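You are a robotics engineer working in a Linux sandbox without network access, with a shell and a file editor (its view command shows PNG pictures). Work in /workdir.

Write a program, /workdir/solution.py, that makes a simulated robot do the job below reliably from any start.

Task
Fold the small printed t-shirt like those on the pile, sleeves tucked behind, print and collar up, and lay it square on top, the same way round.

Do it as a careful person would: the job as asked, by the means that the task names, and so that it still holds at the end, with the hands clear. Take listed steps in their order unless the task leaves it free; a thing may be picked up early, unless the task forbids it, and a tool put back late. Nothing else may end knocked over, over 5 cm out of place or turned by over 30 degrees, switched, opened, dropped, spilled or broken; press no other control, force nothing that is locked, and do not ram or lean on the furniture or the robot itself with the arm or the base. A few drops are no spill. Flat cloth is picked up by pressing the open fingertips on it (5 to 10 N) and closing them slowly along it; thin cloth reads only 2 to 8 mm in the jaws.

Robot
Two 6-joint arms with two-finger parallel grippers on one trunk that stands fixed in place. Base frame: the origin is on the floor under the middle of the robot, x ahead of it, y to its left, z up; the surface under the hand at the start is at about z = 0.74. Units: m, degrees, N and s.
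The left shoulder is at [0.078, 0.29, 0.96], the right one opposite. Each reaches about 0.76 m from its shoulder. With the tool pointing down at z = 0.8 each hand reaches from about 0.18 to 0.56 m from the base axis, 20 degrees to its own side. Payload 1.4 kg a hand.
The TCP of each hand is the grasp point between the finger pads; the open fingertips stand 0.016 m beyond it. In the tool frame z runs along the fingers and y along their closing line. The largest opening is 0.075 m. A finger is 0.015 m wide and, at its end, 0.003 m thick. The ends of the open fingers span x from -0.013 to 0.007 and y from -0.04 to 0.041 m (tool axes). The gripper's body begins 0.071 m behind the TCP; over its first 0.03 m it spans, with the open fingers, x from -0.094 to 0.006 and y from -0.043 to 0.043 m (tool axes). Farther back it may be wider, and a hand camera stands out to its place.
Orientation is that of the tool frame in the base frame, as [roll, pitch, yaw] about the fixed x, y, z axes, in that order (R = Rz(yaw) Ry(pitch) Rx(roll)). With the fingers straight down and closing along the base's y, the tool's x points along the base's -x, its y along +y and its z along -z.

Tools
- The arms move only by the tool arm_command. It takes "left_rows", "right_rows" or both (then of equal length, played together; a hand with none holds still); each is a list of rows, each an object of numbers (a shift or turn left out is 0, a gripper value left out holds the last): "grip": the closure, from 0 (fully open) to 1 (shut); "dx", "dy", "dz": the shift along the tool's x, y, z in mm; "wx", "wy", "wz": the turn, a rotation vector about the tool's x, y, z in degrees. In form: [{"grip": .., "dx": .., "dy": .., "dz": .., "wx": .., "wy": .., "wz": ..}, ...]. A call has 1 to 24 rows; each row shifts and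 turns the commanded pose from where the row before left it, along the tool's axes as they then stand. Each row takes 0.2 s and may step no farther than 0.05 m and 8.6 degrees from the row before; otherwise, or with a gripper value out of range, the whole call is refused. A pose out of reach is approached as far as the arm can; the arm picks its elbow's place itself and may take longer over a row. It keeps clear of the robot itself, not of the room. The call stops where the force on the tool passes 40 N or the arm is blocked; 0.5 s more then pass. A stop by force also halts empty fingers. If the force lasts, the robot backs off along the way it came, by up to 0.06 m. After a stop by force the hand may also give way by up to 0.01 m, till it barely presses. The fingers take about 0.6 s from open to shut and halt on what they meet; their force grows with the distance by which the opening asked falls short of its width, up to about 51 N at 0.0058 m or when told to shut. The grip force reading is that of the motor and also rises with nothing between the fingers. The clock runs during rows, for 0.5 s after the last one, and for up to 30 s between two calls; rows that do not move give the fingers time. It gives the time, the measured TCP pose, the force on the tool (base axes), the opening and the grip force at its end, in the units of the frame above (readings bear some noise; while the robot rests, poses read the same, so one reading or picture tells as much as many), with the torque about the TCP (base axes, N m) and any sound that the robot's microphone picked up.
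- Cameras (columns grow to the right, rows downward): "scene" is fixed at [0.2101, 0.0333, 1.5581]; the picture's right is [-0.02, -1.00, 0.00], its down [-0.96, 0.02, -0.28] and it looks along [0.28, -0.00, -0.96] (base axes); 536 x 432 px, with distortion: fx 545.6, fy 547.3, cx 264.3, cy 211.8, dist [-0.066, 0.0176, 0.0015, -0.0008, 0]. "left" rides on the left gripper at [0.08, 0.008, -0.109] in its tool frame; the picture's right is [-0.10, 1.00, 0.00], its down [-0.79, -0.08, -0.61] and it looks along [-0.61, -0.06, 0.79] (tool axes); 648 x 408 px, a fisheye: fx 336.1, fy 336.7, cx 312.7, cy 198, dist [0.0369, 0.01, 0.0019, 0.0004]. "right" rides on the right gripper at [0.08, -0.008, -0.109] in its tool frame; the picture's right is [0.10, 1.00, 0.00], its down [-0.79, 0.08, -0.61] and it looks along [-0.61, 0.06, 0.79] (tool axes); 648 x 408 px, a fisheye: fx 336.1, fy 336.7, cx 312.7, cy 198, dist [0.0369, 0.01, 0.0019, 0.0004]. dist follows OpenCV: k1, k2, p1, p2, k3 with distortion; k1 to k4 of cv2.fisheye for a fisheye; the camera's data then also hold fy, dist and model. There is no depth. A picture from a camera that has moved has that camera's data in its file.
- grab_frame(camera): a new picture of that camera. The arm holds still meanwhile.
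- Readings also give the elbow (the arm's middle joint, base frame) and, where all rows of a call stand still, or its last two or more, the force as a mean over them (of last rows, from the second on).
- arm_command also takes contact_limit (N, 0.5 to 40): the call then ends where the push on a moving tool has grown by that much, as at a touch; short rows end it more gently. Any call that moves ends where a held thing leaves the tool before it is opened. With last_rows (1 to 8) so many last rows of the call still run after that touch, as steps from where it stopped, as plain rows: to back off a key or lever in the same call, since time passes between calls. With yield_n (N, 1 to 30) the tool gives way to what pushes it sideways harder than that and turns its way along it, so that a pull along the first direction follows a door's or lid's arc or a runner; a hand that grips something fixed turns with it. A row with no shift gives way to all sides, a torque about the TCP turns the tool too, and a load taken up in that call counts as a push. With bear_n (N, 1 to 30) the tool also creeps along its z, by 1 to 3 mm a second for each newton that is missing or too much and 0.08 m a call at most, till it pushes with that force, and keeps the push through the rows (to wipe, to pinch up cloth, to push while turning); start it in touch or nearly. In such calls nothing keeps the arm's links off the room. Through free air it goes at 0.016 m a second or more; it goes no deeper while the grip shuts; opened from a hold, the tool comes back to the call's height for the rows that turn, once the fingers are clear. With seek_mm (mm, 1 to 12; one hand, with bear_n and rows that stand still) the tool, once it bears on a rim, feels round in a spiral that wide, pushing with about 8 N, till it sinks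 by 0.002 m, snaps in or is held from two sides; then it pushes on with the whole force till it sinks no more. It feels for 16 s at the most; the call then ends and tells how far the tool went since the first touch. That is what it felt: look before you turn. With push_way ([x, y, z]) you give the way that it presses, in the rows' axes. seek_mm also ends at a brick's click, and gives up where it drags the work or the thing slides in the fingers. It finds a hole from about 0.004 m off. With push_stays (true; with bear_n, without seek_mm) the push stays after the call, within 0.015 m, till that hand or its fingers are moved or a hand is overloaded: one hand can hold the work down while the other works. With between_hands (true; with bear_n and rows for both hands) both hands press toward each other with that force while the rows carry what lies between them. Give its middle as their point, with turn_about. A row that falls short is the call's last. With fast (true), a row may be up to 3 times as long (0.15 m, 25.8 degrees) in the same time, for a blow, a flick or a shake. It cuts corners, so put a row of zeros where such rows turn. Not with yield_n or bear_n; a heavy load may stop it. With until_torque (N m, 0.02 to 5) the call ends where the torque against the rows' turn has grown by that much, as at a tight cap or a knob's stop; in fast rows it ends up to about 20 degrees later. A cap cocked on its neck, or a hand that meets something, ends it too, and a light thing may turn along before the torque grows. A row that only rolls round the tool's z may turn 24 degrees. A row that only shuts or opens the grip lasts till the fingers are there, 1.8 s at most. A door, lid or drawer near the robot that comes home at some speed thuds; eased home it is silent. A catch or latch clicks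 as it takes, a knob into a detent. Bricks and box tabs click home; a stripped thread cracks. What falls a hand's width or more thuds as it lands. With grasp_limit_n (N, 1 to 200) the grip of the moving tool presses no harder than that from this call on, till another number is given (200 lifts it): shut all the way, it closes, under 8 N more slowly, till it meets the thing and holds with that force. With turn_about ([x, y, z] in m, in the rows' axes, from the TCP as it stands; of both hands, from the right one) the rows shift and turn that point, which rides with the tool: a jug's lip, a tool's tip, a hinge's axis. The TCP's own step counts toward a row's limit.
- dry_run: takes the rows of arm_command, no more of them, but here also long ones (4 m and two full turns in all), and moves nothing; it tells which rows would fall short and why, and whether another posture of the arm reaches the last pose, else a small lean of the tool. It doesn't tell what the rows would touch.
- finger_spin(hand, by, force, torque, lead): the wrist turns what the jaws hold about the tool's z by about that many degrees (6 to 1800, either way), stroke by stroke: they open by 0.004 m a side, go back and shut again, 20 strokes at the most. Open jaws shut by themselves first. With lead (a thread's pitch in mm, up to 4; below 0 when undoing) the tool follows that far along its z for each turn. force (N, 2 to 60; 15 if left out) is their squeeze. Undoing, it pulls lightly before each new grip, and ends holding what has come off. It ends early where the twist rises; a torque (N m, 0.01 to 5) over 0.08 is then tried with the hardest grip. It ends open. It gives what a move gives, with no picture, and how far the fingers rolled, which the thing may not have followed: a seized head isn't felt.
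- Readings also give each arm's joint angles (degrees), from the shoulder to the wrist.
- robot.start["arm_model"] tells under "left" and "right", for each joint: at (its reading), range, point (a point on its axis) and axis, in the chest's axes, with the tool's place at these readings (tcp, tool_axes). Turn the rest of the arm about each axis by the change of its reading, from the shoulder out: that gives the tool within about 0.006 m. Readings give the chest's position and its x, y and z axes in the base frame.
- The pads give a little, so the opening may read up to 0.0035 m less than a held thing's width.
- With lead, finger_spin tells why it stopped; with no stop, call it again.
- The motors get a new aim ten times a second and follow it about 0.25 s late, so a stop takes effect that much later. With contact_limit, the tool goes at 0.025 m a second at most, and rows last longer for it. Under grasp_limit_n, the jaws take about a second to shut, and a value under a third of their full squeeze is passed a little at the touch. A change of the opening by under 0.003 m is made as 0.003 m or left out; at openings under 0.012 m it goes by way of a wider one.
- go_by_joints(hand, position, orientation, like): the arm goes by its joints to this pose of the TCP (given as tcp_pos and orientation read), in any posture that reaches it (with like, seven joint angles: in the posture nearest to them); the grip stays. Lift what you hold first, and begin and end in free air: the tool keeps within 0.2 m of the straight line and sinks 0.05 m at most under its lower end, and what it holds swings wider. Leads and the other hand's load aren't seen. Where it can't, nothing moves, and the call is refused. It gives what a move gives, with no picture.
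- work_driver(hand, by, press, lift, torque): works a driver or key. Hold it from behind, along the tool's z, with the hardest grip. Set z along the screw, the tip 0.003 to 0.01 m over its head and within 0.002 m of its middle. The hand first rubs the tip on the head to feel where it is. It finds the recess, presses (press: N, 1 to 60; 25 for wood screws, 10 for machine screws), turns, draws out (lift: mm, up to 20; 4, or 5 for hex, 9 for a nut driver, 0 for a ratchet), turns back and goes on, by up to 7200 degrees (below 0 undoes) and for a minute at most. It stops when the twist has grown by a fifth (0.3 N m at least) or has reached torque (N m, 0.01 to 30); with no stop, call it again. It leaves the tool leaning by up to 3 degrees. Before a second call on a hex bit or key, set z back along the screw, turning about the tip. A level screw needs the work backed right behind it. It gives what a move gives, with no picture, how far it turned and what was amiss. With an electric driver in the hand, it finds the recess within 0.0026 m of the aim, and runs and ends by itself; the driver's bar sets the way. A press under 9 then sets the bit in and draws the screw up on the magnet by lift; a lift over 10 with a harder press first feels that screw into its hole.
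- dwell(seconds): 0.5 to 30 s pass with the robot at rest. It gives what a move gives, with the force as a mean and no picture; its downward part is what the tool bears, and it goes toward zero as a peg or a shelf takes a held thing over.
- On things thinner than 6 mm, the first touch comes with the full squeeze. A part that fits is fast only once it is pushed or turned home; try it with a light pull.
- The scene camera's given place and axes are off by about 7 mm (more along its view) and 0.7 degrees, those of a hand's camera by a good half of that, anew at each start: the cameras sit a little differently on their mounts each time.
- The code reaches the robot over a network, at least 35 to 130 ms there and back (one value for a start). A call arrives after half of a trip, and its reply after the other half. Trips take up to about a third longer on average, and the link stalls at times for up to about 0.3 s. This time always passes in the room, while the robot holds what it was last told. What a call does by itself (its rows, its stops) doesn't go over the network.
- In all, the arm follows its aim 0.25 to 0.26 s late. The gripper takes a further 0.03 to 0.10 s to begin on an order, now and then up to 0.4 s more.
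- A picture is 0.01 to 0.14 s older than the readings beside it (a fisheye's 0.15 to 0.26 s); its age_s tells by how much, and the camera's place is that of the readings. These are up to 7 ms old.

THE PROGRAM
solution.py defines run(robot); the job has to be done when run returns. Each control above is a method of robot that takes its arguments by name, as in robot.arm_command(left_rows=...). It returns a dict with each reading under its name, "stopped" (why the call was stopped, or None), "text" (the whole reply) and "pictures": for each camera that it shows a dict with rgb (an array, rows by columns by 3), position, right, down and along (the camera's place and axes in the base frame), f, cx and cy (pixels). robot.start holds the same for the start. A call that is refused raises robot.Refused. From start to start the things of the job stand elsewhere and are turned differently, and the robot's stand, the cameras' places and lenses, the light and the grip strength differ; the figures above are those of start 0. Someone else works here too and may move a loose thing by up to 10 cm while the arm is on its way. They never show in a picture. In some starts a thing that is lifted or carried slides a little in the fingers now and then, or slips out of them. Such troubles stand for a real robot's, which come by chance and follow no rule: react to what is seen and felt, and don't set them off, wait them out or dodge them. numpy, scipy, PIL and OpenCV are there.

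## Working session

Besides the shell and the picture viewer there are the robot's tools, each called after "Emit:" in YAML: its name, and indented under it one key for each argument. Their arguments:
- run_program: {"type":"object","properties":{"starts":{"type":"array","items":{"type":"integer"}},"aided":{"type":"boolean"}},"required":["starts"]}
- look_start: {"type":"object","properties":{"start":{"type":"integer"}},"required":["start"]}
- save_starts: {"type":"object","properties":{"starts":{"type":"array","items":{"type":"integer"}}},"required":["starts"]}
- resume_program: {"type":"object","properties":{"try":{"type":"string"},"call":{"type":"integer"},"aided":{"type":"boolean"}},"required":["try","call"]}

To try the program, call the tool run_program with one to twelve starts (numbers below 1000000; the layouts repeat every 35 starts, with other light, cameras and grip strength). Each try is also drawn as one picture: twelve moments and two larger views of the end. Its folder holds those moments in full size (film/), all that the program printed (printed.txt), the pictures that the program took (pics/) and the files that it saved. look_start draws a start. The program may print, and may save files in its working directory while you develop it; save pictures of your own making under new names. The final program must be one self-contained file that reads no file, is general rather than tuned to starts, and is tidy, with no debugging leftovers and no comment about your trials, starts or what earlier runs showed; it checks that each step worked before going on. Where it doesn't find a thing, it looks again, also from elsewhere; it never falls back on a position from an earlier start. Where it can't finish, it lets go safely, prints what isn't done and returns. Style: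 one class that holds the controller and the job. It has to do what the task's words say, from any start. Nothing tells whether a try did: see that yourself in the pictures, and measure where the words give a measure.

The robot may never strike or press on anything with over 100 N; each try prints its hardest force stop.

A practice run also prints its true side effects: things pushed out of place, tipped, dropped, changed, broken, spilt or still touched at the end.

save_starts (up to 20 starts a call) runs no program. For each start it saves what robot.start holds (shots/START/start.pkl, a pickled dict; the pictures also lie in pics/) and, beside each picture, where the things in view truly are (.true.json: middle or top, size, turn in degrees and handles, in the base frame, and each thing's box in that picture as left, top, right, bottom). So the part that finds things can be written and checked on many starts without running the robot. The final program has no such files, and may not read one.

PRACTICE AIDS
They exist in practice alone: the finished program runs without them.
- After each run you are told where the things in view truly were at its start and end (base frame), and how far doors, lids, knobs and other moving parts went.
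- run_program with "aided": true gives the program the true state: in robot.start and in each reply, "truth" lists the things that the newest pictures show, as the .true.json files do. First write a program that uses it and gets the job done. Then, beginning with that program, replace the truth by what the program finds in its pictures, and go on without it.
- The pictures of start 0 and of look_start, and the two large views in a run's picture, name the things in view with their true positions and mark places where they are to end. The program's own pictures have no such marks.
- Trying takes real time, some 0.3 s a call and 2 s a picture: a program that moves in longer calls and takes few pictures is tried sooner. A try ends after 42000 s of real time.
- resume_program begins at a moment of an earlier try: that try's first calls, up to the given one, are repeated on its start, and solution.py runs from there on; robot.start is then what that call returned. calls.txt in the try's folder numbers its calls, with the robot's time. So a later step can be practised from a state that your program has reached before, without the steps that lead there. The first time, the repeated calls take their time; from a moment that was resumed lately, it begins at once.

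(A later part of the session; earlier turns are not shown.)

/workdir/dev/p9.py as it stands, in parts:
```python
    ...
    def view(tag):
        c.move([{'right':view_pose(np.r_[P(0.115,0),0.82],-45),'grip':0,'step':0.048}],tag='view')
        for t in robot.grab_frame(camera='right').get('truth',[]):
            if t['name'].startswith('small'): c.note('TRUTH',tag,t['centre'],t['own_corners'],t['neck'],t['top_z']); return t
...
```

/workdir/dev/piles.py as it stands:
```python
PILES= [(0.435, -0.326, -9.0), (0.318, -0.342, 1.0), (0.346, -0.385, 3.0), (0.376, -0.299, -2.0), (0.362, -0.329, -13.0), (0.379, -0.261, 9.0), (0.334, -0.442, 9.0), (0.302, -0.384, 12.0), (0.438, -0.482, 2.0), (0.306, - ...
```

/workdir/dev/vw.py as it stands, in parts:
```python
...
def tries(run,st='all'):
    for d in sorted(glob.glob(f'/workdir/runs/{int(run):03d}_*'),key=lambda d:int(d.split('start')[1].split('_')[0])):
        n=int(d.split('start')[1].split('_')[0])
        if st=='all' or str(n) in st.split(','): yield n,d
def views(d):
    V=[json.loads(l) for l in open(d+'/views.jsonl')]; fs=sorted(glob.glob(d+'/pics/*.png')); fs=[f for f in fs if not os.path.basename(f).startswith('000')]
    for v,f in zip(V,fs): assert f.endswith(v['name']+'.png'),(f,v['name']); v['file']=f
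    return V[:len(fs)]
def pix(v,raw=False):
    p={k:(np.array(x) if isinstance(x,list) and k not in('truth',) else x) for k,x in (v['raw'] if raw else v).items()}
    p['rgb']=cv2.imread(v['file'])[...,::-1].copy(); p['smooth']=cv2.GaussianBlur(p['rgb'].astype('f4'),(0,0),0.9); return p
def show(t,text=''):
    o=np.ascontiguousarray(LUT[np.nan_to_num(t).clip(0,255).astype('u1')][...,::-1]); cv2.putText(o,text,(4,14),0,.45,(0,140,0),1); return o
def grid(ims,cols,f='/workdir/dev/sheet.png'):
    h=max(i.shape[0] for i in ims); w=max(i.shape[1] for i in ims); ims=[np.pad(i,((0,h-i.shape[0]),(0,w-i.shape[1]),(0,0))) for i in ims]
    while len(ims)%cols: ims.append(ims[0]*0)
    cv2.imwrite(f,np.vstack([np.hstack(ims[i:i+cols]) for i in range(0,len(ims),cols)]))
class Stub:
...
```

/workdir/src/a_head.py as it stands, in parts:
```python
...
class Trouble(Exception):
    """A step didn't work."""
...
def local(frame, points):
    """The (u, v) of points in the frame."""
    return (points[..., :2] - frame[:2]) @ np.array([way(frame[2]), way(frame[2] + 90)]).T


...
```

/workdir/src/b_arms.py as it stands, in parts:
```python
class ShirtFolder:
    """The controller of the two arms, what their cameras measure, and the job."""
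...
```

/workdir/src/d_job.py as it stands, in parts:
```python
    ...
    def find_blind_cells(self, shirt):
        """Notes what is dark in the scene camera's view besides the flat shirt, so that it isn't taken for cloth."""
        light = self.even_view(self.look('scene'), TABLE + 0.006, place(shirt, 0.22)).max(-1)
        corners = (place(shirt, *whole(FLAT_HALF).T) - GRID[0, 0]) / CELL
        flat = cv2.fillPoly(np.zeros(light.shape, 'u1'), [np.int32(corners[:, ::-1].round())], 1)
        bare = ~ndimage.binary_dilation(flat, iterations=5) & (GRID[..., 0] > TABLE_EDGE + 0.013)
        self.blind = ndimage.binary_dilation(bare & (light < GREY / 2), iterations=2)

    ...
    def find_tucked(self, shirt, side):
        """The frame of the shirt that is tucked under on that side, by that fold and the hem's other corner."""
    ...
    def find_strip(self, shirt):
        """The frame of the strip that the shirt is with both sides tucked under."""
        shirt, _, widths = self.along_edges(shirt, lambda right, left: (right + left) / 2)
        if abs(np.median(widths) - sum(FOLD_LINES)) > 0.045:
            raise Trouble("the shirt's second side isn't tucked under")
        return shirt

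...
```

```bash
cd /workdir; cat src/d_job* src/z_run*
```

```text
    # ---- Finding things ----

    def aside(self, *hands):
        """The point of a path at which these hands, or both, are open and out of the scene camera's view."""
        poses = {hand: ([0.3, 0.42 * SIDE[hand], 1.0], tool(10 * SIDE[hand])) for hand in hands or SIDE}
        return dict(poses, opening=OPEN)

    def survey(self):
        """Pictures of the table, first from above and then from the hands at one place after another."""
        yield self.look('scene')
        for hand in ('right', 'left'):
            for x, y in ((0.38, 0.38), (0.46, 0.25), (0.4, 0.53), (0.46, 0.05)):
                yield self.look_at(hand, np.array([x, y * SIDE[hand], TABLE]), 30 * SIDE[hand], -5, 0.37)
            self.move(self.aside(hand))

    def find_shirt(self):
        """The frame of the flat shirt."""
        for picture in self.survey():
            score, frame = self.flat_fit(picture)
            if score > 0.6:
                self.expect(frame, TABLE, [0.03, 0.03, 5, 0.001])
                if self.align(picture, FLAT_HALF):
                    if picture['name'] in SIDE:
                        self.move(self.aside())
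                    return self.errors[THING][:3].copy()
        raise Trouble('no flat shirt was found')

    def calibrate(self, shirt):
        """Measures the errors of arms and cameras against the flat shirt's outline. Gives its frame anew."""
        for hand, side in SIDE.items():
            fitted = 0
            for u, v, yaw, tilt, distance in ((0.2, 0.04, -20, -10, 0.36), (0.3, 0, 30, 22, 0.34),
                                              (0.36, 0, -10, 32, 0.34), (0.2, 0.02, -55, 8, 0.32),
                                              (0.25, -0.04, -90, 30, 0.33), (0.2, 0.08, -95, -15, 0.34),
                                              (0.12, 0.08, -30, -22, 0.3)):
                target = np.r_[place(shirt, u, v * side), TABLE]
                fitted += self.align(self.look_at(hand, target, yaw * side, tilt, distance), FLAT_HALF)
            self.move(self.aside(hand))
            if fitted < 3:
                raise Trouble(f"the {hand} hand's camera doesn't make out the shirt")
        return self.errors[THING][:3].copy()

    def find_blind_cells(self, shirt):
        """Notes what is dark in the scene camera's view besides the flat shirt, so that it isn't taken for cloth."""
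        light = self.even_view(self.look('scene'), TABLE + 0.006, place(shirt, 0.22)).max(-1)
        corners = (place(shirt, *whole(FLAT_HALF).T) - GRID[0, 0]) / CELL
        flat = cv2.fillPoly(np.zeros(light.shape, 'u1'), [np.int32(corners[:, ::-1].round())], 1)
        bare = ~ndimage.binary_dilation(flat, iterations=5) & (GRID[..., 0] > TABLE_EDGE + 0.013)
        self.blind = ndimage.binary_dilation(bare & (light < GREY / 2), iterations=2)

    def views_of(self, pile, top):
        """Pictures from over the pile, by the hand on its side."""
        hand = hand_for(pile)
        for yaw, v in ((70, 0.01), (20, 0), (-60, -0.01)):
            yield self.look_at(hand, np.r_[place(pile, 0, v * SIDE[hand]), top], yaw * SIDE[hand], -20, 0.28)
        self.move(self.aside())

    def measure_pile(self, pile, top):
        """Measures the frame and height of the pile's top shirt, which is about there. Tells whether it showed."""
        fitted = 0
        for picture in self.views_of(pile, top):
            found = nearest_print(top_view(self.corrected(picture), top), pile)
            if found and not fitted:
                self.expect(found[0], top - FOLDED_THICKNESS / 2, [0.02, 0.02, 10, 0.015])
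            if found or fitted:
                fitted += self.align(picture, FOLDED_HALF, thick=True)
        if fitted:
            self.pile, self.top = self.errors[THING][:3].copy(), self.errors[THING][3] + FOLDED_THICKNESS / 2
        return fitted > 0

    def find_pile(self, shirt):
        """Measures the pile where it last was, or else looks for a print other than that of the shirt."""
        if self.pile is not None and self.measure_pile(self.pile, self.top):
            return
        top = TABLE + 3 * FOLDED_THICKNESS
        for picture in self.survey():
            for mark, _ in find_prints(top_view(self.corrected(picture), top)):
                if np.linalg.norm(mark[:2] - place(shirt, PRINT_U)) > 0.15 and self.measure_pile(np.r_[mark[:2], 0], top):
                    return
        raise Trouble('no pile was found')

    def fold_line(self, side, u):
        """The v at which that side is folded under, so far up the shirt."""
        return side * (FOLD_LINES[0 if side * self.pile[1] > 0 else 1] - TAPER * (u - CHEST_U))

    def find_tucked(self, shirt, side):
        """The frame of the shirt that is tucked under on that side, by that fold and the hem's other corner."""
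        line = self.fold_line(side, PRINT_U) - 0.002 * side
        shirt, points, widths = self.along_edges(shirt, lambda right, left: (left if side > 0 else right) - line)
        if abs(np.median(widths[:8]) - HALF_WIDTH - abs(line)) > 0.05:
            raise Trouble("the shirt's first side isn't tucked under")
        outward = local(shirt, points) @ [-1, -side]
        corner = points[outward > outward.max() - 0.006].mean(0) + place(np.r_[0, 0, shirt[2]], -0.002, -0.002 * side)
        heading = heading_of(place(shirt, PRINT_U) - corner) - side * heading_of([PRINT_U, HALF_WIDTH])
        if abs(heading - shirt[2]) > 12:
            raise Trouble("the shirt's open side doesn't lie flat")
        return shifted(np.r_[place(shirt, PRINT_U), heading], -PRINT_U)

    def find_strip(self, shirt):
        """The frame of the strip that the shirt is with both sides tucked under."""
        shirt, _, widths = self.along_edges(shirt, lambda right, left: (right + left) / 2)
        if abs(np.median(widths) - sum(FOLD_LINES)) > 0.045:
            raise Trouble("the shirt's second side isn't tucked under")
        return shirt

    def look_at_top(self):
        """The frame of the print on top of the pile, and the points (x, y) of the cloth round it."""
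        height = self.top + FOLDED_THICKNESS
        views = [self.even_view(picture, height, self.pile[:2]) for picture in self.views_of(self.pile, height)]
        found = nearest_print(functools.reduce(lambda view, more: np.where(np.isnan(view), more, view), views), self.pile)
        if not found:
            raise Trouble('no print shows on top of the pile')
        core = beyond_edges(self.pile, GRID) < -0.01
        return found[0], GRID[dark_cloth(np.fmax.reduce(views), core, GRID[..., 0] > TABLE_EDGE + 0.04)]

    # ---- Handling cloth ----

    def reaching(self, hand, point, heading):
        """Tool axes for pressing on that point with the jaws across the heading, tilted as far as the reach needs."""
        tilt = np.interp(self.distance(hand, point), [0.44, 0.57, 0.65], [0, 30, 40])
        bearing = heading_of(point - self.arms[hand]['points'][0, :2])
        leeway = max(0, tilt - 20)
        return tool(heading + np.clip(bearing - heading, -leeway, leeway), tilt)

    def above(self, spots, height, **more):
        """The point of a path that is so high over these spots {hand: (place on the table, tool axes)}."""
        return dict({hand: (np.r_[point, TABLE + height], axes) for hand, (point, axes) in spots.items()}, **more)

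    def raised(self, height, **more):
        return dict({hand: (tip + height * UP, axes) for hand, (tip, axes) in self.goal.items()}, **more)

    def press_on(self, spots, opening, force):
        """Sets the open fingertips down on these spots."""
        self.move(self.above(spots, 0.06, opening=opening), self.above(spots, 0.02, step=0.02))
        with contextlib.suppress(Blocked):
            self.move(self.above(spots, 0, step=0.01))
        # The soft joints press by how far the command lies beyond the touch, which may have come early.
        for press in (force, 0.7 * force):
            touch = {hand: (np.r_[point, max(TABLE, self.true_chain(hand, self.joints(hand))[0][2] - 0.002)], axes)
                     for hand, (point, axes) in spots.items()}
            with contextlib.suppress(Blocked):
                return self.move(dict(touch, press=press, rows=2))
        raise Trouble("the fingertips don't get down on the cloth")

    def holds(self, hand):
        return 0.001 < self.reading[hand + '_opening'] < 0.015

    def pinch(self, spots):
        """Pinches up the cloth on these spots, trying again where the jaws stay empty."""
        self.spots.update(spots)
        for force in (7, 9, 10):
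            self.press_on(spots, 0.048, force)
            self.set_jaws(spots, 0, grasp_limit_n=45)
            spots = {hand: spot for hand, spot in spots.items() if not self.holds(hand)}
            if not spots:
                return
            self.set_jaws(spots, 0.02)
        raise Trouble('the jaws found no cloth')

    def carry(self, *path):
        self.move(*path)
        if not all(map(self.holds, SIDE)):
            raise Trouble('the cloth slipped from the jaws')

    def release(self):
        self.spots = {}
        self.set_jaws(SIDE, 0.022)
        self.move(self.raised(0.08), self.aside())

    def put_back(self):
        """Lays what the hands still hold down where they pinched it, and clears them."""
        if self.spots:
            height = max(self.goal[hand][0][2] for hand in self.spots) - TABLE
            with contextlib.suppress(Trouble):
                self.move(self.above(self.spots, height, step=0.03), self.above(self.spots, 0.02, step=0.02))
        for _ in range(2):
            with contextlib.suppress(Trouble):
                return self.release()

    def pull_closer(self, shirt, by):
        """Slides the flat shirt by its hem toward the robot."""
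        def spots(u, v):
            return {hand: (place(shirt, u, v * side), tool(shirt[2], -15)) for hand, side in SIDE.items()}

        self.move(self.above(spots(0.03, 0.12), 0.14))
        self.press_on(spots(0.03, 0.1), OPEN, 4)
        self.move(self.above(spots(0.03 - by, 0.1), 0, press=4, step=0.01), self.above(spots(0.03 - by, 0.1), 0, rows=2))
        self.move(self.raised(0.1, step=0.03), self.aside())

    def tuck(self, shirt, end, side, lift, beyond):
        """Lifts the shirt by that side's fold line and lays it in the end frame with the side underneath.

        The far hand takes the shoulder, the other one the hem.
        """
        def on_line(frame, u, out=0.0):
            return place(frame, u, self.fold_line(side, u) + side * out)

        def hanging(frame, out, height, roll, step):
            point = {'step': step}
            for hand, u in along.items():
                tip = on_line(frame, u + (0.004 if hand == far else -0.004), out)
                lean = -side * inward * roll
                if hand == near:
                    crowding = inward * (tip[1] - 0.003 * frame[2])
                    lean = max(lean, np.interp(crowding, [-0.14, -0.04, 0.07], [-35, 0, 38]))
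                turned = spin(UP * np.radians(frame[2] - shirt[2])) @ spots[hand][1]
                point[hand] = (np.r_[tip, TABLE + height], leaned(turned, frame[2] + 90 * inward, lean))
            return point

        far, near, inward = self.far, OTHER[self.far], SIDE[self.far]
        along = {near: max(HEM_U, HEM_X - 0.015 - on_line(shirt, 0)[0]), far: SHOULDER_U}
        while self.distance(far, on_line(shirt, along[far])) > PINCH_REACH + 0.01:
            along[far] -= 0.005
            if along[far] < PRINT_U:
                raise Trouble("the shirt's shoulder is out of reach")
        hem, shoulder = (on_line(shirt, u) for u in along.values())
        spots = {near: (hem, tool(shirt[2], np.interp(hem[0], [0.22, 0.29], [-22, 0]))),
                 far: (shoulder, self.reaching(far, shoulder, shirt[2]))}
        over = {hand: (np.r_[point + 0.07 * SIDE[hand] * way(shirt[2] + 90), 0.88], axes)
                for hand, (point, axes) in spots.items()}
        lean = np.interp(hem[1] * inward, [-0.05, 0.08], [0, 38])
        if lean > 8:
            # The near hand pinches first and leans out of the other arm's way.
            self.move({near: over[near]})
            self.pinch({near: spots[near]})
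            self.move({near: (np.r_[hem, TABLE + 0.01], leaned(spots[near][1], shirt[2] + 90 * inward, lean)),
                       far: over[far]})
            self.pinch({far: spots[far]})
        else:
            self.move(over)
            self.pinch(spots)
        back = lift - 0.03
        self.carry(hanging(shirt, -0.025, 0.06, 6, 0.03), hanging((shirt + end) / 2, -0.6 * back, 0.9 * lift, 14, 0.035),
                   hanging(end, -back, lift, 20, 0.035), hanging(end, -back, lift, 20, 0.035))
        self.carry(hanging(end, 0.01 - back, lift - 0.025, 20, 0.02), hanging(end, -0.045, 0.075, 20, 0.022),
                   hanging(end, beyond - 0.012, 0.03, 20, 0.02), hanging(end, beyond, 0.018, 20, 0.02))
        self.release()

    def pinch_fold(self, strip):
        """Pinches all layers of the strip at both ends of its last fold. Gives how far from the middle."""
        spread, thin = dict.fromkeys(SIDE, FOLD_PINCH), list(SIDE)
        self.move(self.above({hand: self.fold_spot(hand, strip, FOLD_U, FOLD_PINCH + 0.04) for hand in SIDE}, 0.15))
        for out in (0, 0.012, -0.008, 0.02):
            if out:
                self.set_jaws(thin, 0.022)
            spread.update(dict.fromkeys(thin, FOLD_PINCH + out))
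            self.pinch({hand: self.fold_spot(hand, strip, FOLD_U, spread[hand]) for hand in thin})
            thin = [hand for hand in thin if self.reading[hand + '_opening'] < ALL_LAYERS]
            if not thin:
                break
        return spread

    def fold_spot(self, hand, frame, u, out, roll=0.0):
        """The place so far out on that hand's side of the frame, and tool axes that point inward and close along u."""
        tilt = FOLD_TILTS[hand != hand_for(self.pile)] + roll
        return place(frame, u, out * SIDE[hand]), tool(frame[2] - 90 * SIDE[hand], tilt)

    def lay_on(self, strip):
        """Lifts the strip by its middle, so that it hangs in two halves, and lays it on the pile."""
        def held(frame, u, height, step, rolls, **more):
            spots = {hand: self.fold_spot(hand, frame, u + lead[hand], spread[hand] + 0.003, rolls[hand]) for hand in SIDE}
            return self.above(spots, height, step=step, **more)

        spread, lead = self.pinch_fold(strip), dict.fromkeys(SIDE, 0.0)
        near, level, edge = hand_for(self.pile), self.top - TABLE, FOLDED_LENGTH / 2
        rolls, hanging = {hand: FOLD_ROLLS[hand != near] for hand in SIDE}, level + UPPER_LENGTH
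        # Too much roll buckles the collar: what the long reach adds to it, the hand next to the pile takes off.
        landing = held(self.pile, edge + 0.01, hanging, 0, rolls)
        added = sum(-side * self.forced_turn(hand, *landing[hand])[:2] @ way(self.pile[2]) for hand, side in SIDE.items())
        eased = dict(rolls, **{near: rolls[near] - EASE * max(0, np.degrees(added) - 6)})
        lift = (held(strip, FOLD_U + 0.01, 0.12, 0.03, dict.fromkeys(SIDE, 0)),
                held(strip, FOLD_U + 0.02, hanging + 0.04, 0.04, eased))
        # A wrist that can't turn all the way with the shirt draws its corner back, and so is led ahead.
        laid = held(self.pile, -edge, level + 0.025, 0, rolls)
        lead = {hand: 0.016 * side * self.forced_turn(hand, *laid[hand])[2] for hand, side in SIDE.items()}
        self.carry(*lift, held(self.pile, edge + 0.01, hanging + 0.04, 0.035, eased),
                   held(self.pile, edge + 0.01, hanging + 0.035, 0.035, eased, rows=2))
        self.carry(held(self.pile, edge + 0.01, hanging, 0.02, eased), held(self.pile, 0.04 - edge, level + 0.035, 0.025, rolls),
                   held(self.pile, 0.02 - edge, level + 0.025, 0.02, rolls))
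        self.release()

    def press_top(self, spots, force, stroke=(0, 0)):
        """Presses the open fingertips on the shirt at each spot (u, v) of the pile, and draws them along the stroke."""
        def at(spot, height, **more):
            tip = np.r_[place(self.pile, *spot), self.top + TOP_LEVEL + height]
            return dict({hand_for(self.pile): (tip, tool(self.pile[2]))}, **more)

        self.move(at((0, 0), 0.1, opening=0.045))
        for spot in spots:
            end = np.add(spot, stroke)
            try:
                self.move(at(spot, 0.05), at(spot, 0.006, step=0.025), at(spot, 0, press=force, rows=2),
                          at(end, 0, press=force, step=0.006, rows=0), at(end, 0.006, rows=2), at(end, 0.055, step=0.03))
            except Blocked:
                self.move(self.raised(0.055, step=0.03))
        self.move(at((0, 0), 0.1))

    def slide_pile(self, by):
        """Pushes the pile sideways along the table, toward its left if `by` is positive."""
        def at(v, z, **more):
            return dict({hand: (np.r_[place(self.pile, -0.005, v - toward * FOLDED_WIDTH / 2), z], axes)}, **more)

        hand, toward = hand_for(self.pile), np.sign(by)
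        tilt, gap = (-12, 0.04) if toward == SIDE[hand] else (0, 0.02)
        axes, low, high = tool(self.pile[2] - 90 * toward, tilt), TABLE + 0.009, self.top + 0.13
        self.move(at(-toward * gap, high, opening=OPEN), at(-toward * gap, self.top + 0.04, step=0.03),
                  at(-toward * gap, low, step=0.015))
        self.move(at(by, low, step=0.008), at(by, low), at(by - toward * 0.012, low, step=0.01),
                  at(by - toward * 0.02, high, step=0.03))
        self.pile = shifted(self.pile, 0, by)

    def slide_needed(self):
        """How far to its left the pile has to be slid for the other side's hand to carry as far as its far edge."""
        hand = OTHER[hand_for(self.pile)]
        for by in np.arange(0, 0.25, 0.005):
            if self.distance(hand, place(self.pile, FOLDED_LENGTH / 2 + 0.01, (FOLD_PINCH + by) * SIDE[hand])) < CARRY_REACH:
                return by * SIDE[hand] if by > 0.012 else 0.0
        raise Trouble('the pile is out of reach')

    # ---- The job ----

    def find_things(self):
        self.move(self.aside())
        shirt = self.calibrate(self.find_shirt())
        self.find_blind_cells(shirt)
        self.find_pile(shirt)

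    def tuck_first_side(self):
        shirt = self.find_shirt()
        self.far = 'right' if place(shirt, 0.05)[1] > -0.012 else 'left'
        side = SIDE[self.far]
        line = self.fold_line(side, SHOULDER_U)
        for _ in range(3):
            excess = self.distance(self.far, place(shirt, SHOULDER_U, line)) - PINCH_REACH
            room = shirt[0] - HEM_X + 0.01
            if excess < 0.005 or room < 0.02:
                break
            self.pull_closer(shirt, min(1.15 * excess + 0.01, room))
            shirt = self.find_shirt()
        # The shirt is laid down turned toward the far hand's arm, which can then reach its other shoulder.
        end = np.array([HEM_X, side * max(-0.035, side * shirt[1] + 0.02), 20 * side])
        if side * self.pile[1] > 0:
            for pile, room in ((self.pile, 0.06), (shifted(self.pile, 0, self.slide_needed()), 0.04)):
                gap = (side * local(end, place(pile, *whole(FOLDED_HALF).T))[:, 1]).min() - abs(line)
                end[1] -= side * max(0, room - gap)
        self.tuck(shirt, end, side, LIFTS[0], 0.0)
        self.shirt = self.find_tucked(end, side)

    def tuck_second_side(self):
        shirt = self.find_tucked(self.shirt, SIDE[self.far])
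        self.tuck(shirt, shirt, -SIDE[self.far], LIFTS[1], 0.008)
        self.shirt = self.find_strip(shirt)

    def fold_onto_pile(self):
        """Folds the strip onto the pile, which is first brought within reach if need be."""
        self.find_pile(self.shirt)
        for _ in range(2):
            if self.slide_needed():
                self.home = self.pile if self.home is None else self.home
                self.slide_pile(self.slide_needed())
                self.find_pile(self.shirt)
        self.lay_on(self.find_strip(self.shirt))

    def straighten(self):
        """Strokes the upper half of the shirt on the pile sideways till its collar is in the middle."""
        for _ in range(2):
            off = local(self.pile, place(self.look_at_top()[0], *COLLAR))[1]
            if abs(off) < COLLAR_LEEWAY:
                return
            v = np.clip(0.6 * off, -0.04, 0.04)
            self.press_top([(0.05, v)], STROKE_FORCE, (0.015, -np.clip(1.3 * off, -0.035, 0.035)))

    def pat_flat(self):
        self.press_top(itertools.product((-0.08, -0.037, 0.006, 0.05), (-0.045, 0.045)), PAT_FORCE)

    def check_shirt(self):
        mark, points = self.look_at_top()
        if np.abs(local(self.pile, mark)).max() > 0.03 or abs(local(self.pile, place(mark, *COLLAR))[1]) > 0.035:
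            raise Trouble("the shirt doesn't lie square on the pile")
        if (beyond_edges(self.pile, points) > 0.025).sum() > 20:
            raise Trouble("the shirt reaches out over the pile's edge")

    def slide_pile_home(self):
        """Slides the pile back to where it stood, and follows it by the print on its top."""
        if self.home is None:
            return
        offset = self.look_at_top()[0][:2] - self.pile[:2]
        for _ in range(3):
            by = local(self.pile, self.home)[1]
            self.slide_pile(by + 0.006 * np.sign(by))
            self.pile[:2] = self.look_at_top()[0][:2] - offset
            if abs(local(self.pile, self.home)[1]) < 0.025:
                return
        raise Trouble("the pile doesn't slide back")

    def attempt(self, step):
        """Does a step; where that goes wrong, lets go and does it once more. Tells whether it worked."""
        for _ in range(2):
            try:
                step()
                return True
            except Trouble as trouble:
                print(f"Trouble in '{title(step)}': {trouble}")
                self.put_back()
                # The hands take the second look at the table's near edge.
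                self.blind |= GRID[..., 0] < HEM_X + 0.03
        return False

    def run(self):
        steps = [self.find_things, self.tuck_first_side, self.tuck_second_side, self.fold_onto_pile, self.straighten,
                 self.pat_flat, self.check_shirt]
        undone = list(itertools.dropwhile(self.attempt, steps))
        if not self.attempt(self.slide_pile_home):
            undone.append(self.slide_pile_home)
        print('Not done: ' + ', '.join(map(title, undone)) if undone else 'The shirt lies folded on the pile.')


def run(robot):
    ShirtFolder(robot).run()
```

```bash
cd /workdir; cat dev/t18.py; echo ------; cat dev/t25.py; echo -----; cat dev/devsub.py; echo ----; cat dev/build.sh; ls runs/029_start35 runs/029_start35/pics | head -120; cat runs/029_start35/printed.txt | cut -c1-220
```

```text
exec(open('/workdir/dev/vw.py').read())
ims=[]
for run in sys.argv[1:]:
 for n,d in tries(run,'all'):
    V=views(d); log=open(d+'/log.txt').read().split('\n')
    s=ShirtFolder(Stub(n)); get=lambda k:[np.array(eval(l[l.index('['):l.index(']')+1])) for l in log if l.startswith('>> '+k)]
    S=[v for v in V if v['name']=='scene' and v['tag']=='survey']
    s.errors=np.array(S[-1]['errors']); s.pile=get('find_pile')[0]
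    s.look=lambda c:pix(S[1],True); s.find_blind_cells(get('calibrate')[0])
    C=[v for v in V if v['name']=='scene' and v['tag']=='cloth_near']
    s.look=lambda c:pix(C[0],True)
    class Need(Exception): pass
    def la(*a): raise Need(np.round(a[1],2))
    s.look_at=la; fr=get('find_tucked')[0]; side=int(np.sign(fr[2])); out=[]
    for blind in (s.blind,s.blind&False):
        s.blind=blind
        try: out.append(s.find_tucked(np.array([0.235,0.02*-side,20*side]),side))
        except (Need,Trouble) as e: out.append(repr(e))
    print(run,n,fr,*out)
------
exec(open('/workdir/dev/vw.py').read())
E=[]
for run in sys.argv[1:]:
  for n,d in tries(run):
    V=views(d); log=open(d+'/log.txt').read().split('\n'); S=[l for l in log if l.startswith('>> find_strip')]
    if not S: continue
    strip=np.array(eval(S[-1][14:].split(']')[0]+']')); sv=[v for v in V if v['tag']=='cloth_near' and v['name']=='scene'][-1]; st=[t for t in sv['truth'] if t['name'].startswith('small')][0]
    E.append((round(1000*local(strip,np.array(st['neck']))[0]),f'{run}:{n}'))
print(sorted(E)[:4],sorted(E)[-4:],np.median([e[0] for e in E]),np.std([e[0] for e in E]))
-----


import os,sys,time,json,traceback
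NO=int(os.getcwd().split('start')[-1].split('_')[0])
def note(*a):
    with open('log.txt','a') as f: print(*[np.round(x,4).tolist() if isinstance(x,(np.ndarray,float)) else x for x in a],file=f)
def caller():
    f=sys._getframe(2); o=[]
    while f and f.f_code.co_name!='run':
        if f.f_code.co_name not in('move','set_jaws','send','look','wrapped','carry'): o.append(f.f_code.co_name)
        f=f.f_back
    return o[0] if o else 'run'
class Dev(ShirtFolder):
    t0=time.time()
    def send(s,rows,**k):
        try: super().send(rows,**k)
        finally: s.record(rows,k,caller())
    def record(s,rows,k,tag):
        R=s.reading
        if 'grasp_limit_n' in k: tag='close'
        o=f"{tag:10s} t={R['time']} r={time.time()-s.t0:.0f} n{len(rows)}"
        for h in SIDE:
            p=s.true_chain(h,s.joints(h))[0]
            o+=" | %.3f %.3f %.3f e(%d %d %d) Fz%.0f o%.1f"%(*p,*np.round((p-s.goal[h][0])*1000),R[h+'_force'][2],1000*R[h+'_opening'])
        extra=[l for l in R['text'].split('\n') if l and not l.startswith(('left_','right_','time','chest','left joints','right joints','stops so'))]
        if extra: o+='\n      ! '+' | '.join(extra).replace('out of reach, approached as far as the arm can','OOR')[:260]
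        note(o)
        with open('rec.jsonl','a') as f: print(json.dumps(dict(tag=tag,t=R['time'],**{h:dict(q=R[h+'_joint angles'],F=R[h+'_force'],g=s.goal[h][0].tolist()) for h in SIDE})),file=f)
    widths=np.zeros(1)
    def along_edges(s,*a):
        r=super().along_edges(*a); s.widths=r[2]; return r
    def look_at_top(s):
        m,p=super().look_at_top(); note('>> inspect',np.r_[local(s.pile,m),m[2]-s.pile[2],beyond_edges(s.pile,p).max(initial=0),local(s.pile,place(m,*COLLAR))[1]]); return m,p
    def topz(s,tag):
        T=[t for t in s.robot.grab_frame(camera='right').get('truth',[]) if t['name'].startswith('small')]
        with open('views.jsonl','a') as f: print(json.dumps(dict(tag='topz',name='right',truth=T)),file=f)
        if T: note('TOP',tag,round(1000*(T[0]['top_z']-0.802)),round(1000*(T[0]['centre'][2]-0.802)))
    def put_back(s):
        note('SAY put_back',traceback.format_exc()[-200:].replace('\n',' ')); super().put_back()
    npic=0
    def look(s,camera):
        g=s.robot.grab_frame; out={}
        class Tap:
            def grab_frame(_,camera): out.update(g(camera=camera)); return out
        rob,s.robot=s.robot,Tap()
        try: p=super().look(camera)
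        finally: s.robot=rob
        c=s.corrected(p); s.npic+=1; tag=caller()
        if tag=='look_at': tag=sys._getframe(2).f_code.co_name
        with open('views.jsonl','a') as f: print(json.dumps(dict(tag=tag,name=camera,sum=int(p['rgb'].sum()),raw={k:np.asarray(v).tolist() for k,v in p.items() if k not in('rgb','smooth')},errors=s.errors.tolist(),truth=[t for t in out.get('truth',[]) if t['name'].startswith(('small','folded'))],**{k:np.asarray(c[k]).tolist() for k in('position','right','down','along','f','fy','cx','cy','dist','model')})),file=f)
        return p
    def align(s,*a,**k):
        r=super().align(*a,**k); note('   align',r,s.errors[THING]); return r
def logged(name):
    f=getattr(Dev,name)
    def wrapped(s,*a,**k):
        r=f(s,*a,**k); note(">>",name,*(r if isinstance(r,tuple) else [s.pile,s.top] if 'pile' in name else [r,np.round(s.widths[::3]*1000)] if 'strip' in name else [r])); return r
    setattr(Dev,name,wrapped)
for n in [n for n in vars(ShirtFolder) if n.startswith(('find_','calibrate','measure_')) and n!='find_things']: logged(n)
def run(robot):
    globals().update(VARS.get(NO,{})); note(VARS.get(NO,{}))
    try: globals().get('JOB',Dev.run)(Dev(robot))
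    except Exception: note(traceback.format_exc()); print(traceback.format_exc()[-300:])
----
#!/bin/bash
# build.sh [variants file]: dev build; build.sh final: the program alone
cd /workdir
if [ "$1" = final ]; then cat src/*.py > solution.py; else cat src/[a-y]*.py dev/devsub.py ${1:-dev/novars.py} > solution.py; fi
runs/029_start35:
calls.txt
film
film.png
log.txt
pics
printed.txt
rec.jsonl
solution.py
views.jsonl

runs/029_start35/pics:
000_left.json
000_left.png
000_right.json
000_right.png
000_scene.json
000_scene.png
002_scene.json
002_scene.png
004_left.json
004_left.png
007_left.json
007_left.png
009_left.json
009_left.png
012_left.json
012_left.png
014_left.json
014_left.png
017_left.json
017_left.png
019_left.json
019_left.png
023_right.json
023_right.png
026_right.json
026_right.png
028_right.json
028_right.png
031_right.json
031_right.png
033_right.json
033_right.png
036_right.json
036_right.png
038_right.json
038_right.png
041_scene.json
041_scene.png
042_scene.json
042_scene.png
044_right.json
044_right.png
047_right.json
047_right.png
049_right.json
049_right.png
052_scene.json
052_scene.png
071_scene.json
071_scene.png
073_right.json
073_right.png
076_scene.json
076_scene.png
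078_right.json
078_right.png
082_right.json
082_right.png
096_scene.json
096_scene.png
098_right.json
098_right.png
102_right.json
102_right.png
104_right.json
104_right.png
106_right.json
106_right.png
113_right.json
113_right.png
115_right.json
115_right.png
118_right.json
118_right.png
120_scene.json
120_scene.png
122_right.json
122_right.png
139_right.json
139_right.png
141_right.json
141_right.png
143_right.json
143_right.png
159_right.json
159_right.png
161_right.json
161_right.png
163_right.json
163_right.png
169_right.json
169_right.png
171_right.json
171_right.png
174_right.json
174_right.png
179_right.json
179_right.png
181_right.json
181_right.png
184_right.json
184_right.png
193_right.json
193_right.png
195_right.json
195_right.png
197_right.json
197_right.png
Trouble in 'check shirt': the shirt doesn't lie square on the pile
Trouble in 'check shirt': the shirt doesn't lie square on the pile
Not done: check shirt
```

```bash
cd /workdir; cat dev/vw.py; grep -v '^   align' runs/029_start35/log.txt | grep '>>' | cut -c1-200; python3 - <<'E'
from PIL import Image
d='runs/029_start35/pics/'
fs=['041_scene','071_scene','096_scene','120_scene']
W=Image.new('RGB',(1072,864))
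for i,f in enumerate(fs): W.paste(Image.open(d+f+'.png'),((i%2)*536,(i//2)*432))
W.save('/tmp/a.png')
E
```

```text
# recorded views of a try, with the program's classes
import sys,glob,json,pickle,numpy as np,cv2,re,os
sys.path.insert(0,'/workdir/dev')
exec(''.join(open(f).read() for f in sorted(glob.glob('/workdir/src/[a-y]*.py'))))
exec(open('/workdir/dev/piles.py').read())
def tv(picture,frame,height,us,vs):
    flat=place(frame,*np.meshgrid(us,vs,indexing='ij')); return sample(picture,project(picture,np.dstack([flat,np.full(flat.shape[:2],height)])))
np.set_printoptions(precision=3,suppress=True,linewidth=220)
LUT=(255*(np.arange(256)/255)**0.5).astype('u1')
def tries(run,st='all'):
    for d in sorted(glob.glob(f'/workdir/runs/{int(run):03d}_*'),key=lambda d:int(d.split('start')[1].split('_')[0])):
        n=int(d.split('start')[1].split('_')[0])
        if st=='all' or str(n) in st.split(','): yield n,d
def views(d):
    V=[json.loads(l) for l in open(d+'/views.jsonl')]; fs=sorted(glob.glob(d+'/pics/*.png')); fs=[f for f in fs if not os.path.basename(f).startswith('000')]
    for v,f in zip(V,fs): assert f.endswith(v['name']+'.png'),(f,v['name']); v['file']=f
    return V[:len(fs)]
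def pix(v,raw=False):
    p={k:(np.array(x) if isinstance(x,list) and k not in('truth',) else x) for k,x in (v['raw'] if raw else v).items()}
    p['rgb']=cv2.imread(v['file'])[...,::-1].copy(); p['smooth']=cv2.GaussianBlur(p['rgb'].astype('f4'),(0,0),0.9); return p
def show(t,text=''):
    o=np.ascontiguousarray(LUT[np.nan_to_num(t).clip(0,255).astype('u1')][...,::-1]); cv2.putText(o,text,(4,14),0,.45,(0,140,0),1); return o
def grid(ims,cols,f='/workdir/dev/sheet.png'):
    h=max(i.shape[0] for i in ims); w=max(i.shape[1] for i in ims); ims=[np.pad(i,((0,h-i.shape[0]),(0,w-i.shape[1]),(0,0))) for i in ims]
    while len(ims)%cols: ims.append(ims[0]*0)
    cv2.imwrite(f,np.vstack([np.hstack(ims[i:i+cols]) for i in range(0,len(ims),cols)]))
class Stub:
    def __init__(s,n): s.start=pickle.load(open(f'/workdir/shots/{n%35}/start.pkl','rb'))
>> find_shirt [0.2299, 0.088, -1.3597]
>> calibrate [0.2237, 0.0995, -1.3755]
>> find_blind_cells None
>> measure_pile [0.4355, -0.3234, -8.4319] 0.8017
>> find_pile [0.4355, -0.3234, -8.4319] 0.8017
>> find_shirt [0.2237, 0.0998, -1.381]
>> find_tucked [0.2203, 0.009, -18.2389]
>> find_tucked [0.1935, 0.0323, -21.8073]
>> find_strip [0.2292, 0.0295, -20.8238] [189.0, 180.0, 172.0, 164.0, 155.0, 149.0]
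>> measure_pile [0.4352, -0.3243, -8.3652] 0.8024
>> find_pile [0.4352, -0.3243, -8.3652] 0.8024
>> measure_pile [0.4416, -0.2537, -7.4567] 0.8029
>> find_pile [0.4416, -0.2537, -7.4567] 0.8029
>> find_strip [0.2015, 0.0382, -19.9228] [195.0, 191.0, 187.0, 186.0, 166.0, 149.0]
>> inspect [0.0335, 0.0031, -2.0514, 0.0007, 0.0079]
>> inspect [0.0313, -0.0001, -2.6787, 0.0, 0.0041]
>> inspect [0.0318, 0.0019, -2.0479, 0.0, 0.0068]
>> inspect [0.0321, 0.002, -1.9169, 0.0005, 0.007]
>> inspect [0.0328, 0.0115, -3.9003, 0.0069, 0.0144]
```

View /tmp/a.png

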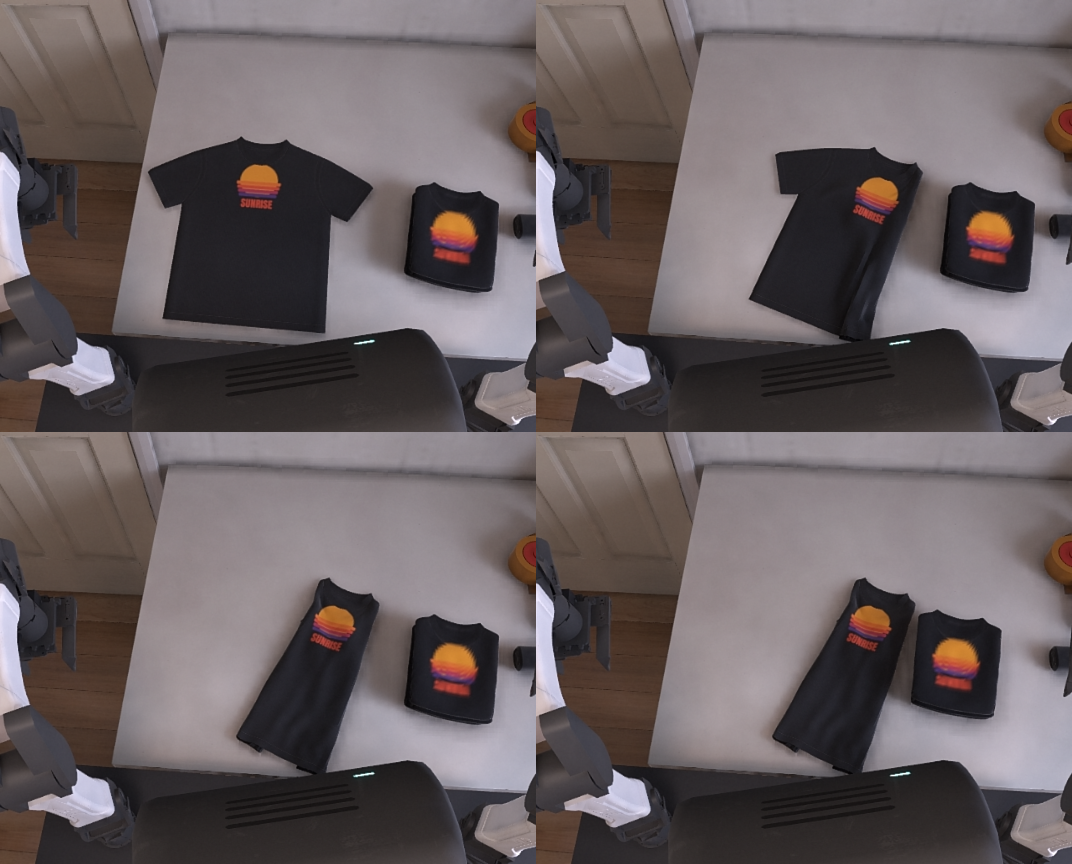

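```bash
cd /workdir; cat > dev/t26.py <<'E'
# replay of cloth_near with the recorded scene and hand views
exec(open('/workdir/dev/vw.py').read())
ims=[]
for spec in sys.argv[1:]:
 run,st=spec.split(':')
 for n,d in tries(run,st):
    V=views(d); log=open(d+'/log.txt').read().split('\n')
    s=ShirtFolder(Stub(n)); get=lambda k:[np.array(eval(l[l.index('['):l.index(']')+1])) for l in log if l.startswith('>> '+k)]
    S=[v for v in V if v['name']=='scene' and v['tag'] in('survey','find_blind_cells')]
    s.errors=np.array(S[1]['errors']); s.look=lambda c:pix(S[1],True); s.find_blind_cells(get('calibrate')[0])
    calls=[]
    for v in V:
        if v['tag']=='cloth_near':
            if v['name']=='scene': calls.append([v])
            else: calls[-1].append(v)
    piles=get('find_pile'); T=get('find_tucked'); ST=get('find_strip'); side=int(np.sign(T[0][2]))
    guess=[np.array([0.235,T[0][1],20*side]),T[0],T[1],ST[0]]; rec=[T[0],T[1],ST[0],ST[-1]]
    for k,c in enumerate(calls[:4]):
        s.errors=np.array(c[0]['errors']); s.pile=piles[0] if k<3 else piles[-1]; it=iter(c[1:])
        s.look=lambda cam:pix(c[0],True); s.move=lambda *a:None
        def la(*a):
            v=next(it,None)
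            if v is None: raise Trouble('more')
            return pix(v,True)
        s.look_at=la; keep={}
        def dc(view,core,allowed,f=globals().setdefault('DC',dark_cloth)):
            r=f(view,core,allowed); keep.update(view=view.copy(),mask=r); return r
        globals()['dark_cloth']=dc
        try: r=s.find_tucked(guess[k],side) if k<2 else s.find_strip(guess[k])
        except Trouble as e: r=e
        t=[t for t in c[0]['truth'] if t['name'].startswith('small')]
        print(run,n,k,len(c)-1,rec[k],r,'neck',(1000*local(r,np.array(t[0]['neck']))).round() if t and not isinstance(r,Exception) else '')
        if len(ims)<16:
            im=show(keep['view']); m=keep['mask']; im[m&~ndimage.binary_erosion(m)]=(0,255,0); im[np.isnan(keep['view'][...,0])]=(255,0,0)
            ims.append(cv2.resize(np.ascontiguousarray(im[20:150,260:500][::-1,::-1]),None,fx=2,fy=2,interpolation=0))
grid(ims,2)
E
python3 dev/t26.py 28:35 29:35
```

```text
28 35 0 2 [  0.183   0.052 -24.892] [  0.184   0.052 -24.892] neck [477.  22.]
28 35 1 1 [  0.222   0.016 -19.245] [  0.222   0.016 -19.245] neck [428.  -4.]
28 35 2 1 [  0.231   0.035 -20.813] [  0.231   0.035 -20.813] neck [422.  10.]
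28 35 3 1 [  0.23    0.034 -20.924] [  0.23    0.034 -20.924] neck [422.  11.]
29 35 0 1 [  0.22    0.009 -18.239] [  0.22    0.009 -18.239] neck [428.  -5.]
29 35 1 2 [  0.194   0.032 -21.807] [  0.193   0.032 -21.807] neck [461.  10.]
29 35 2 1 [  0.229   0.029 -20.824] [  0.229   0.029 -20.824] neck [422.  12.]
29 35 3 1 [  0.202   0.038 -19.923] [  0.201   0.038 -19.927] neck [451.   7.]
```

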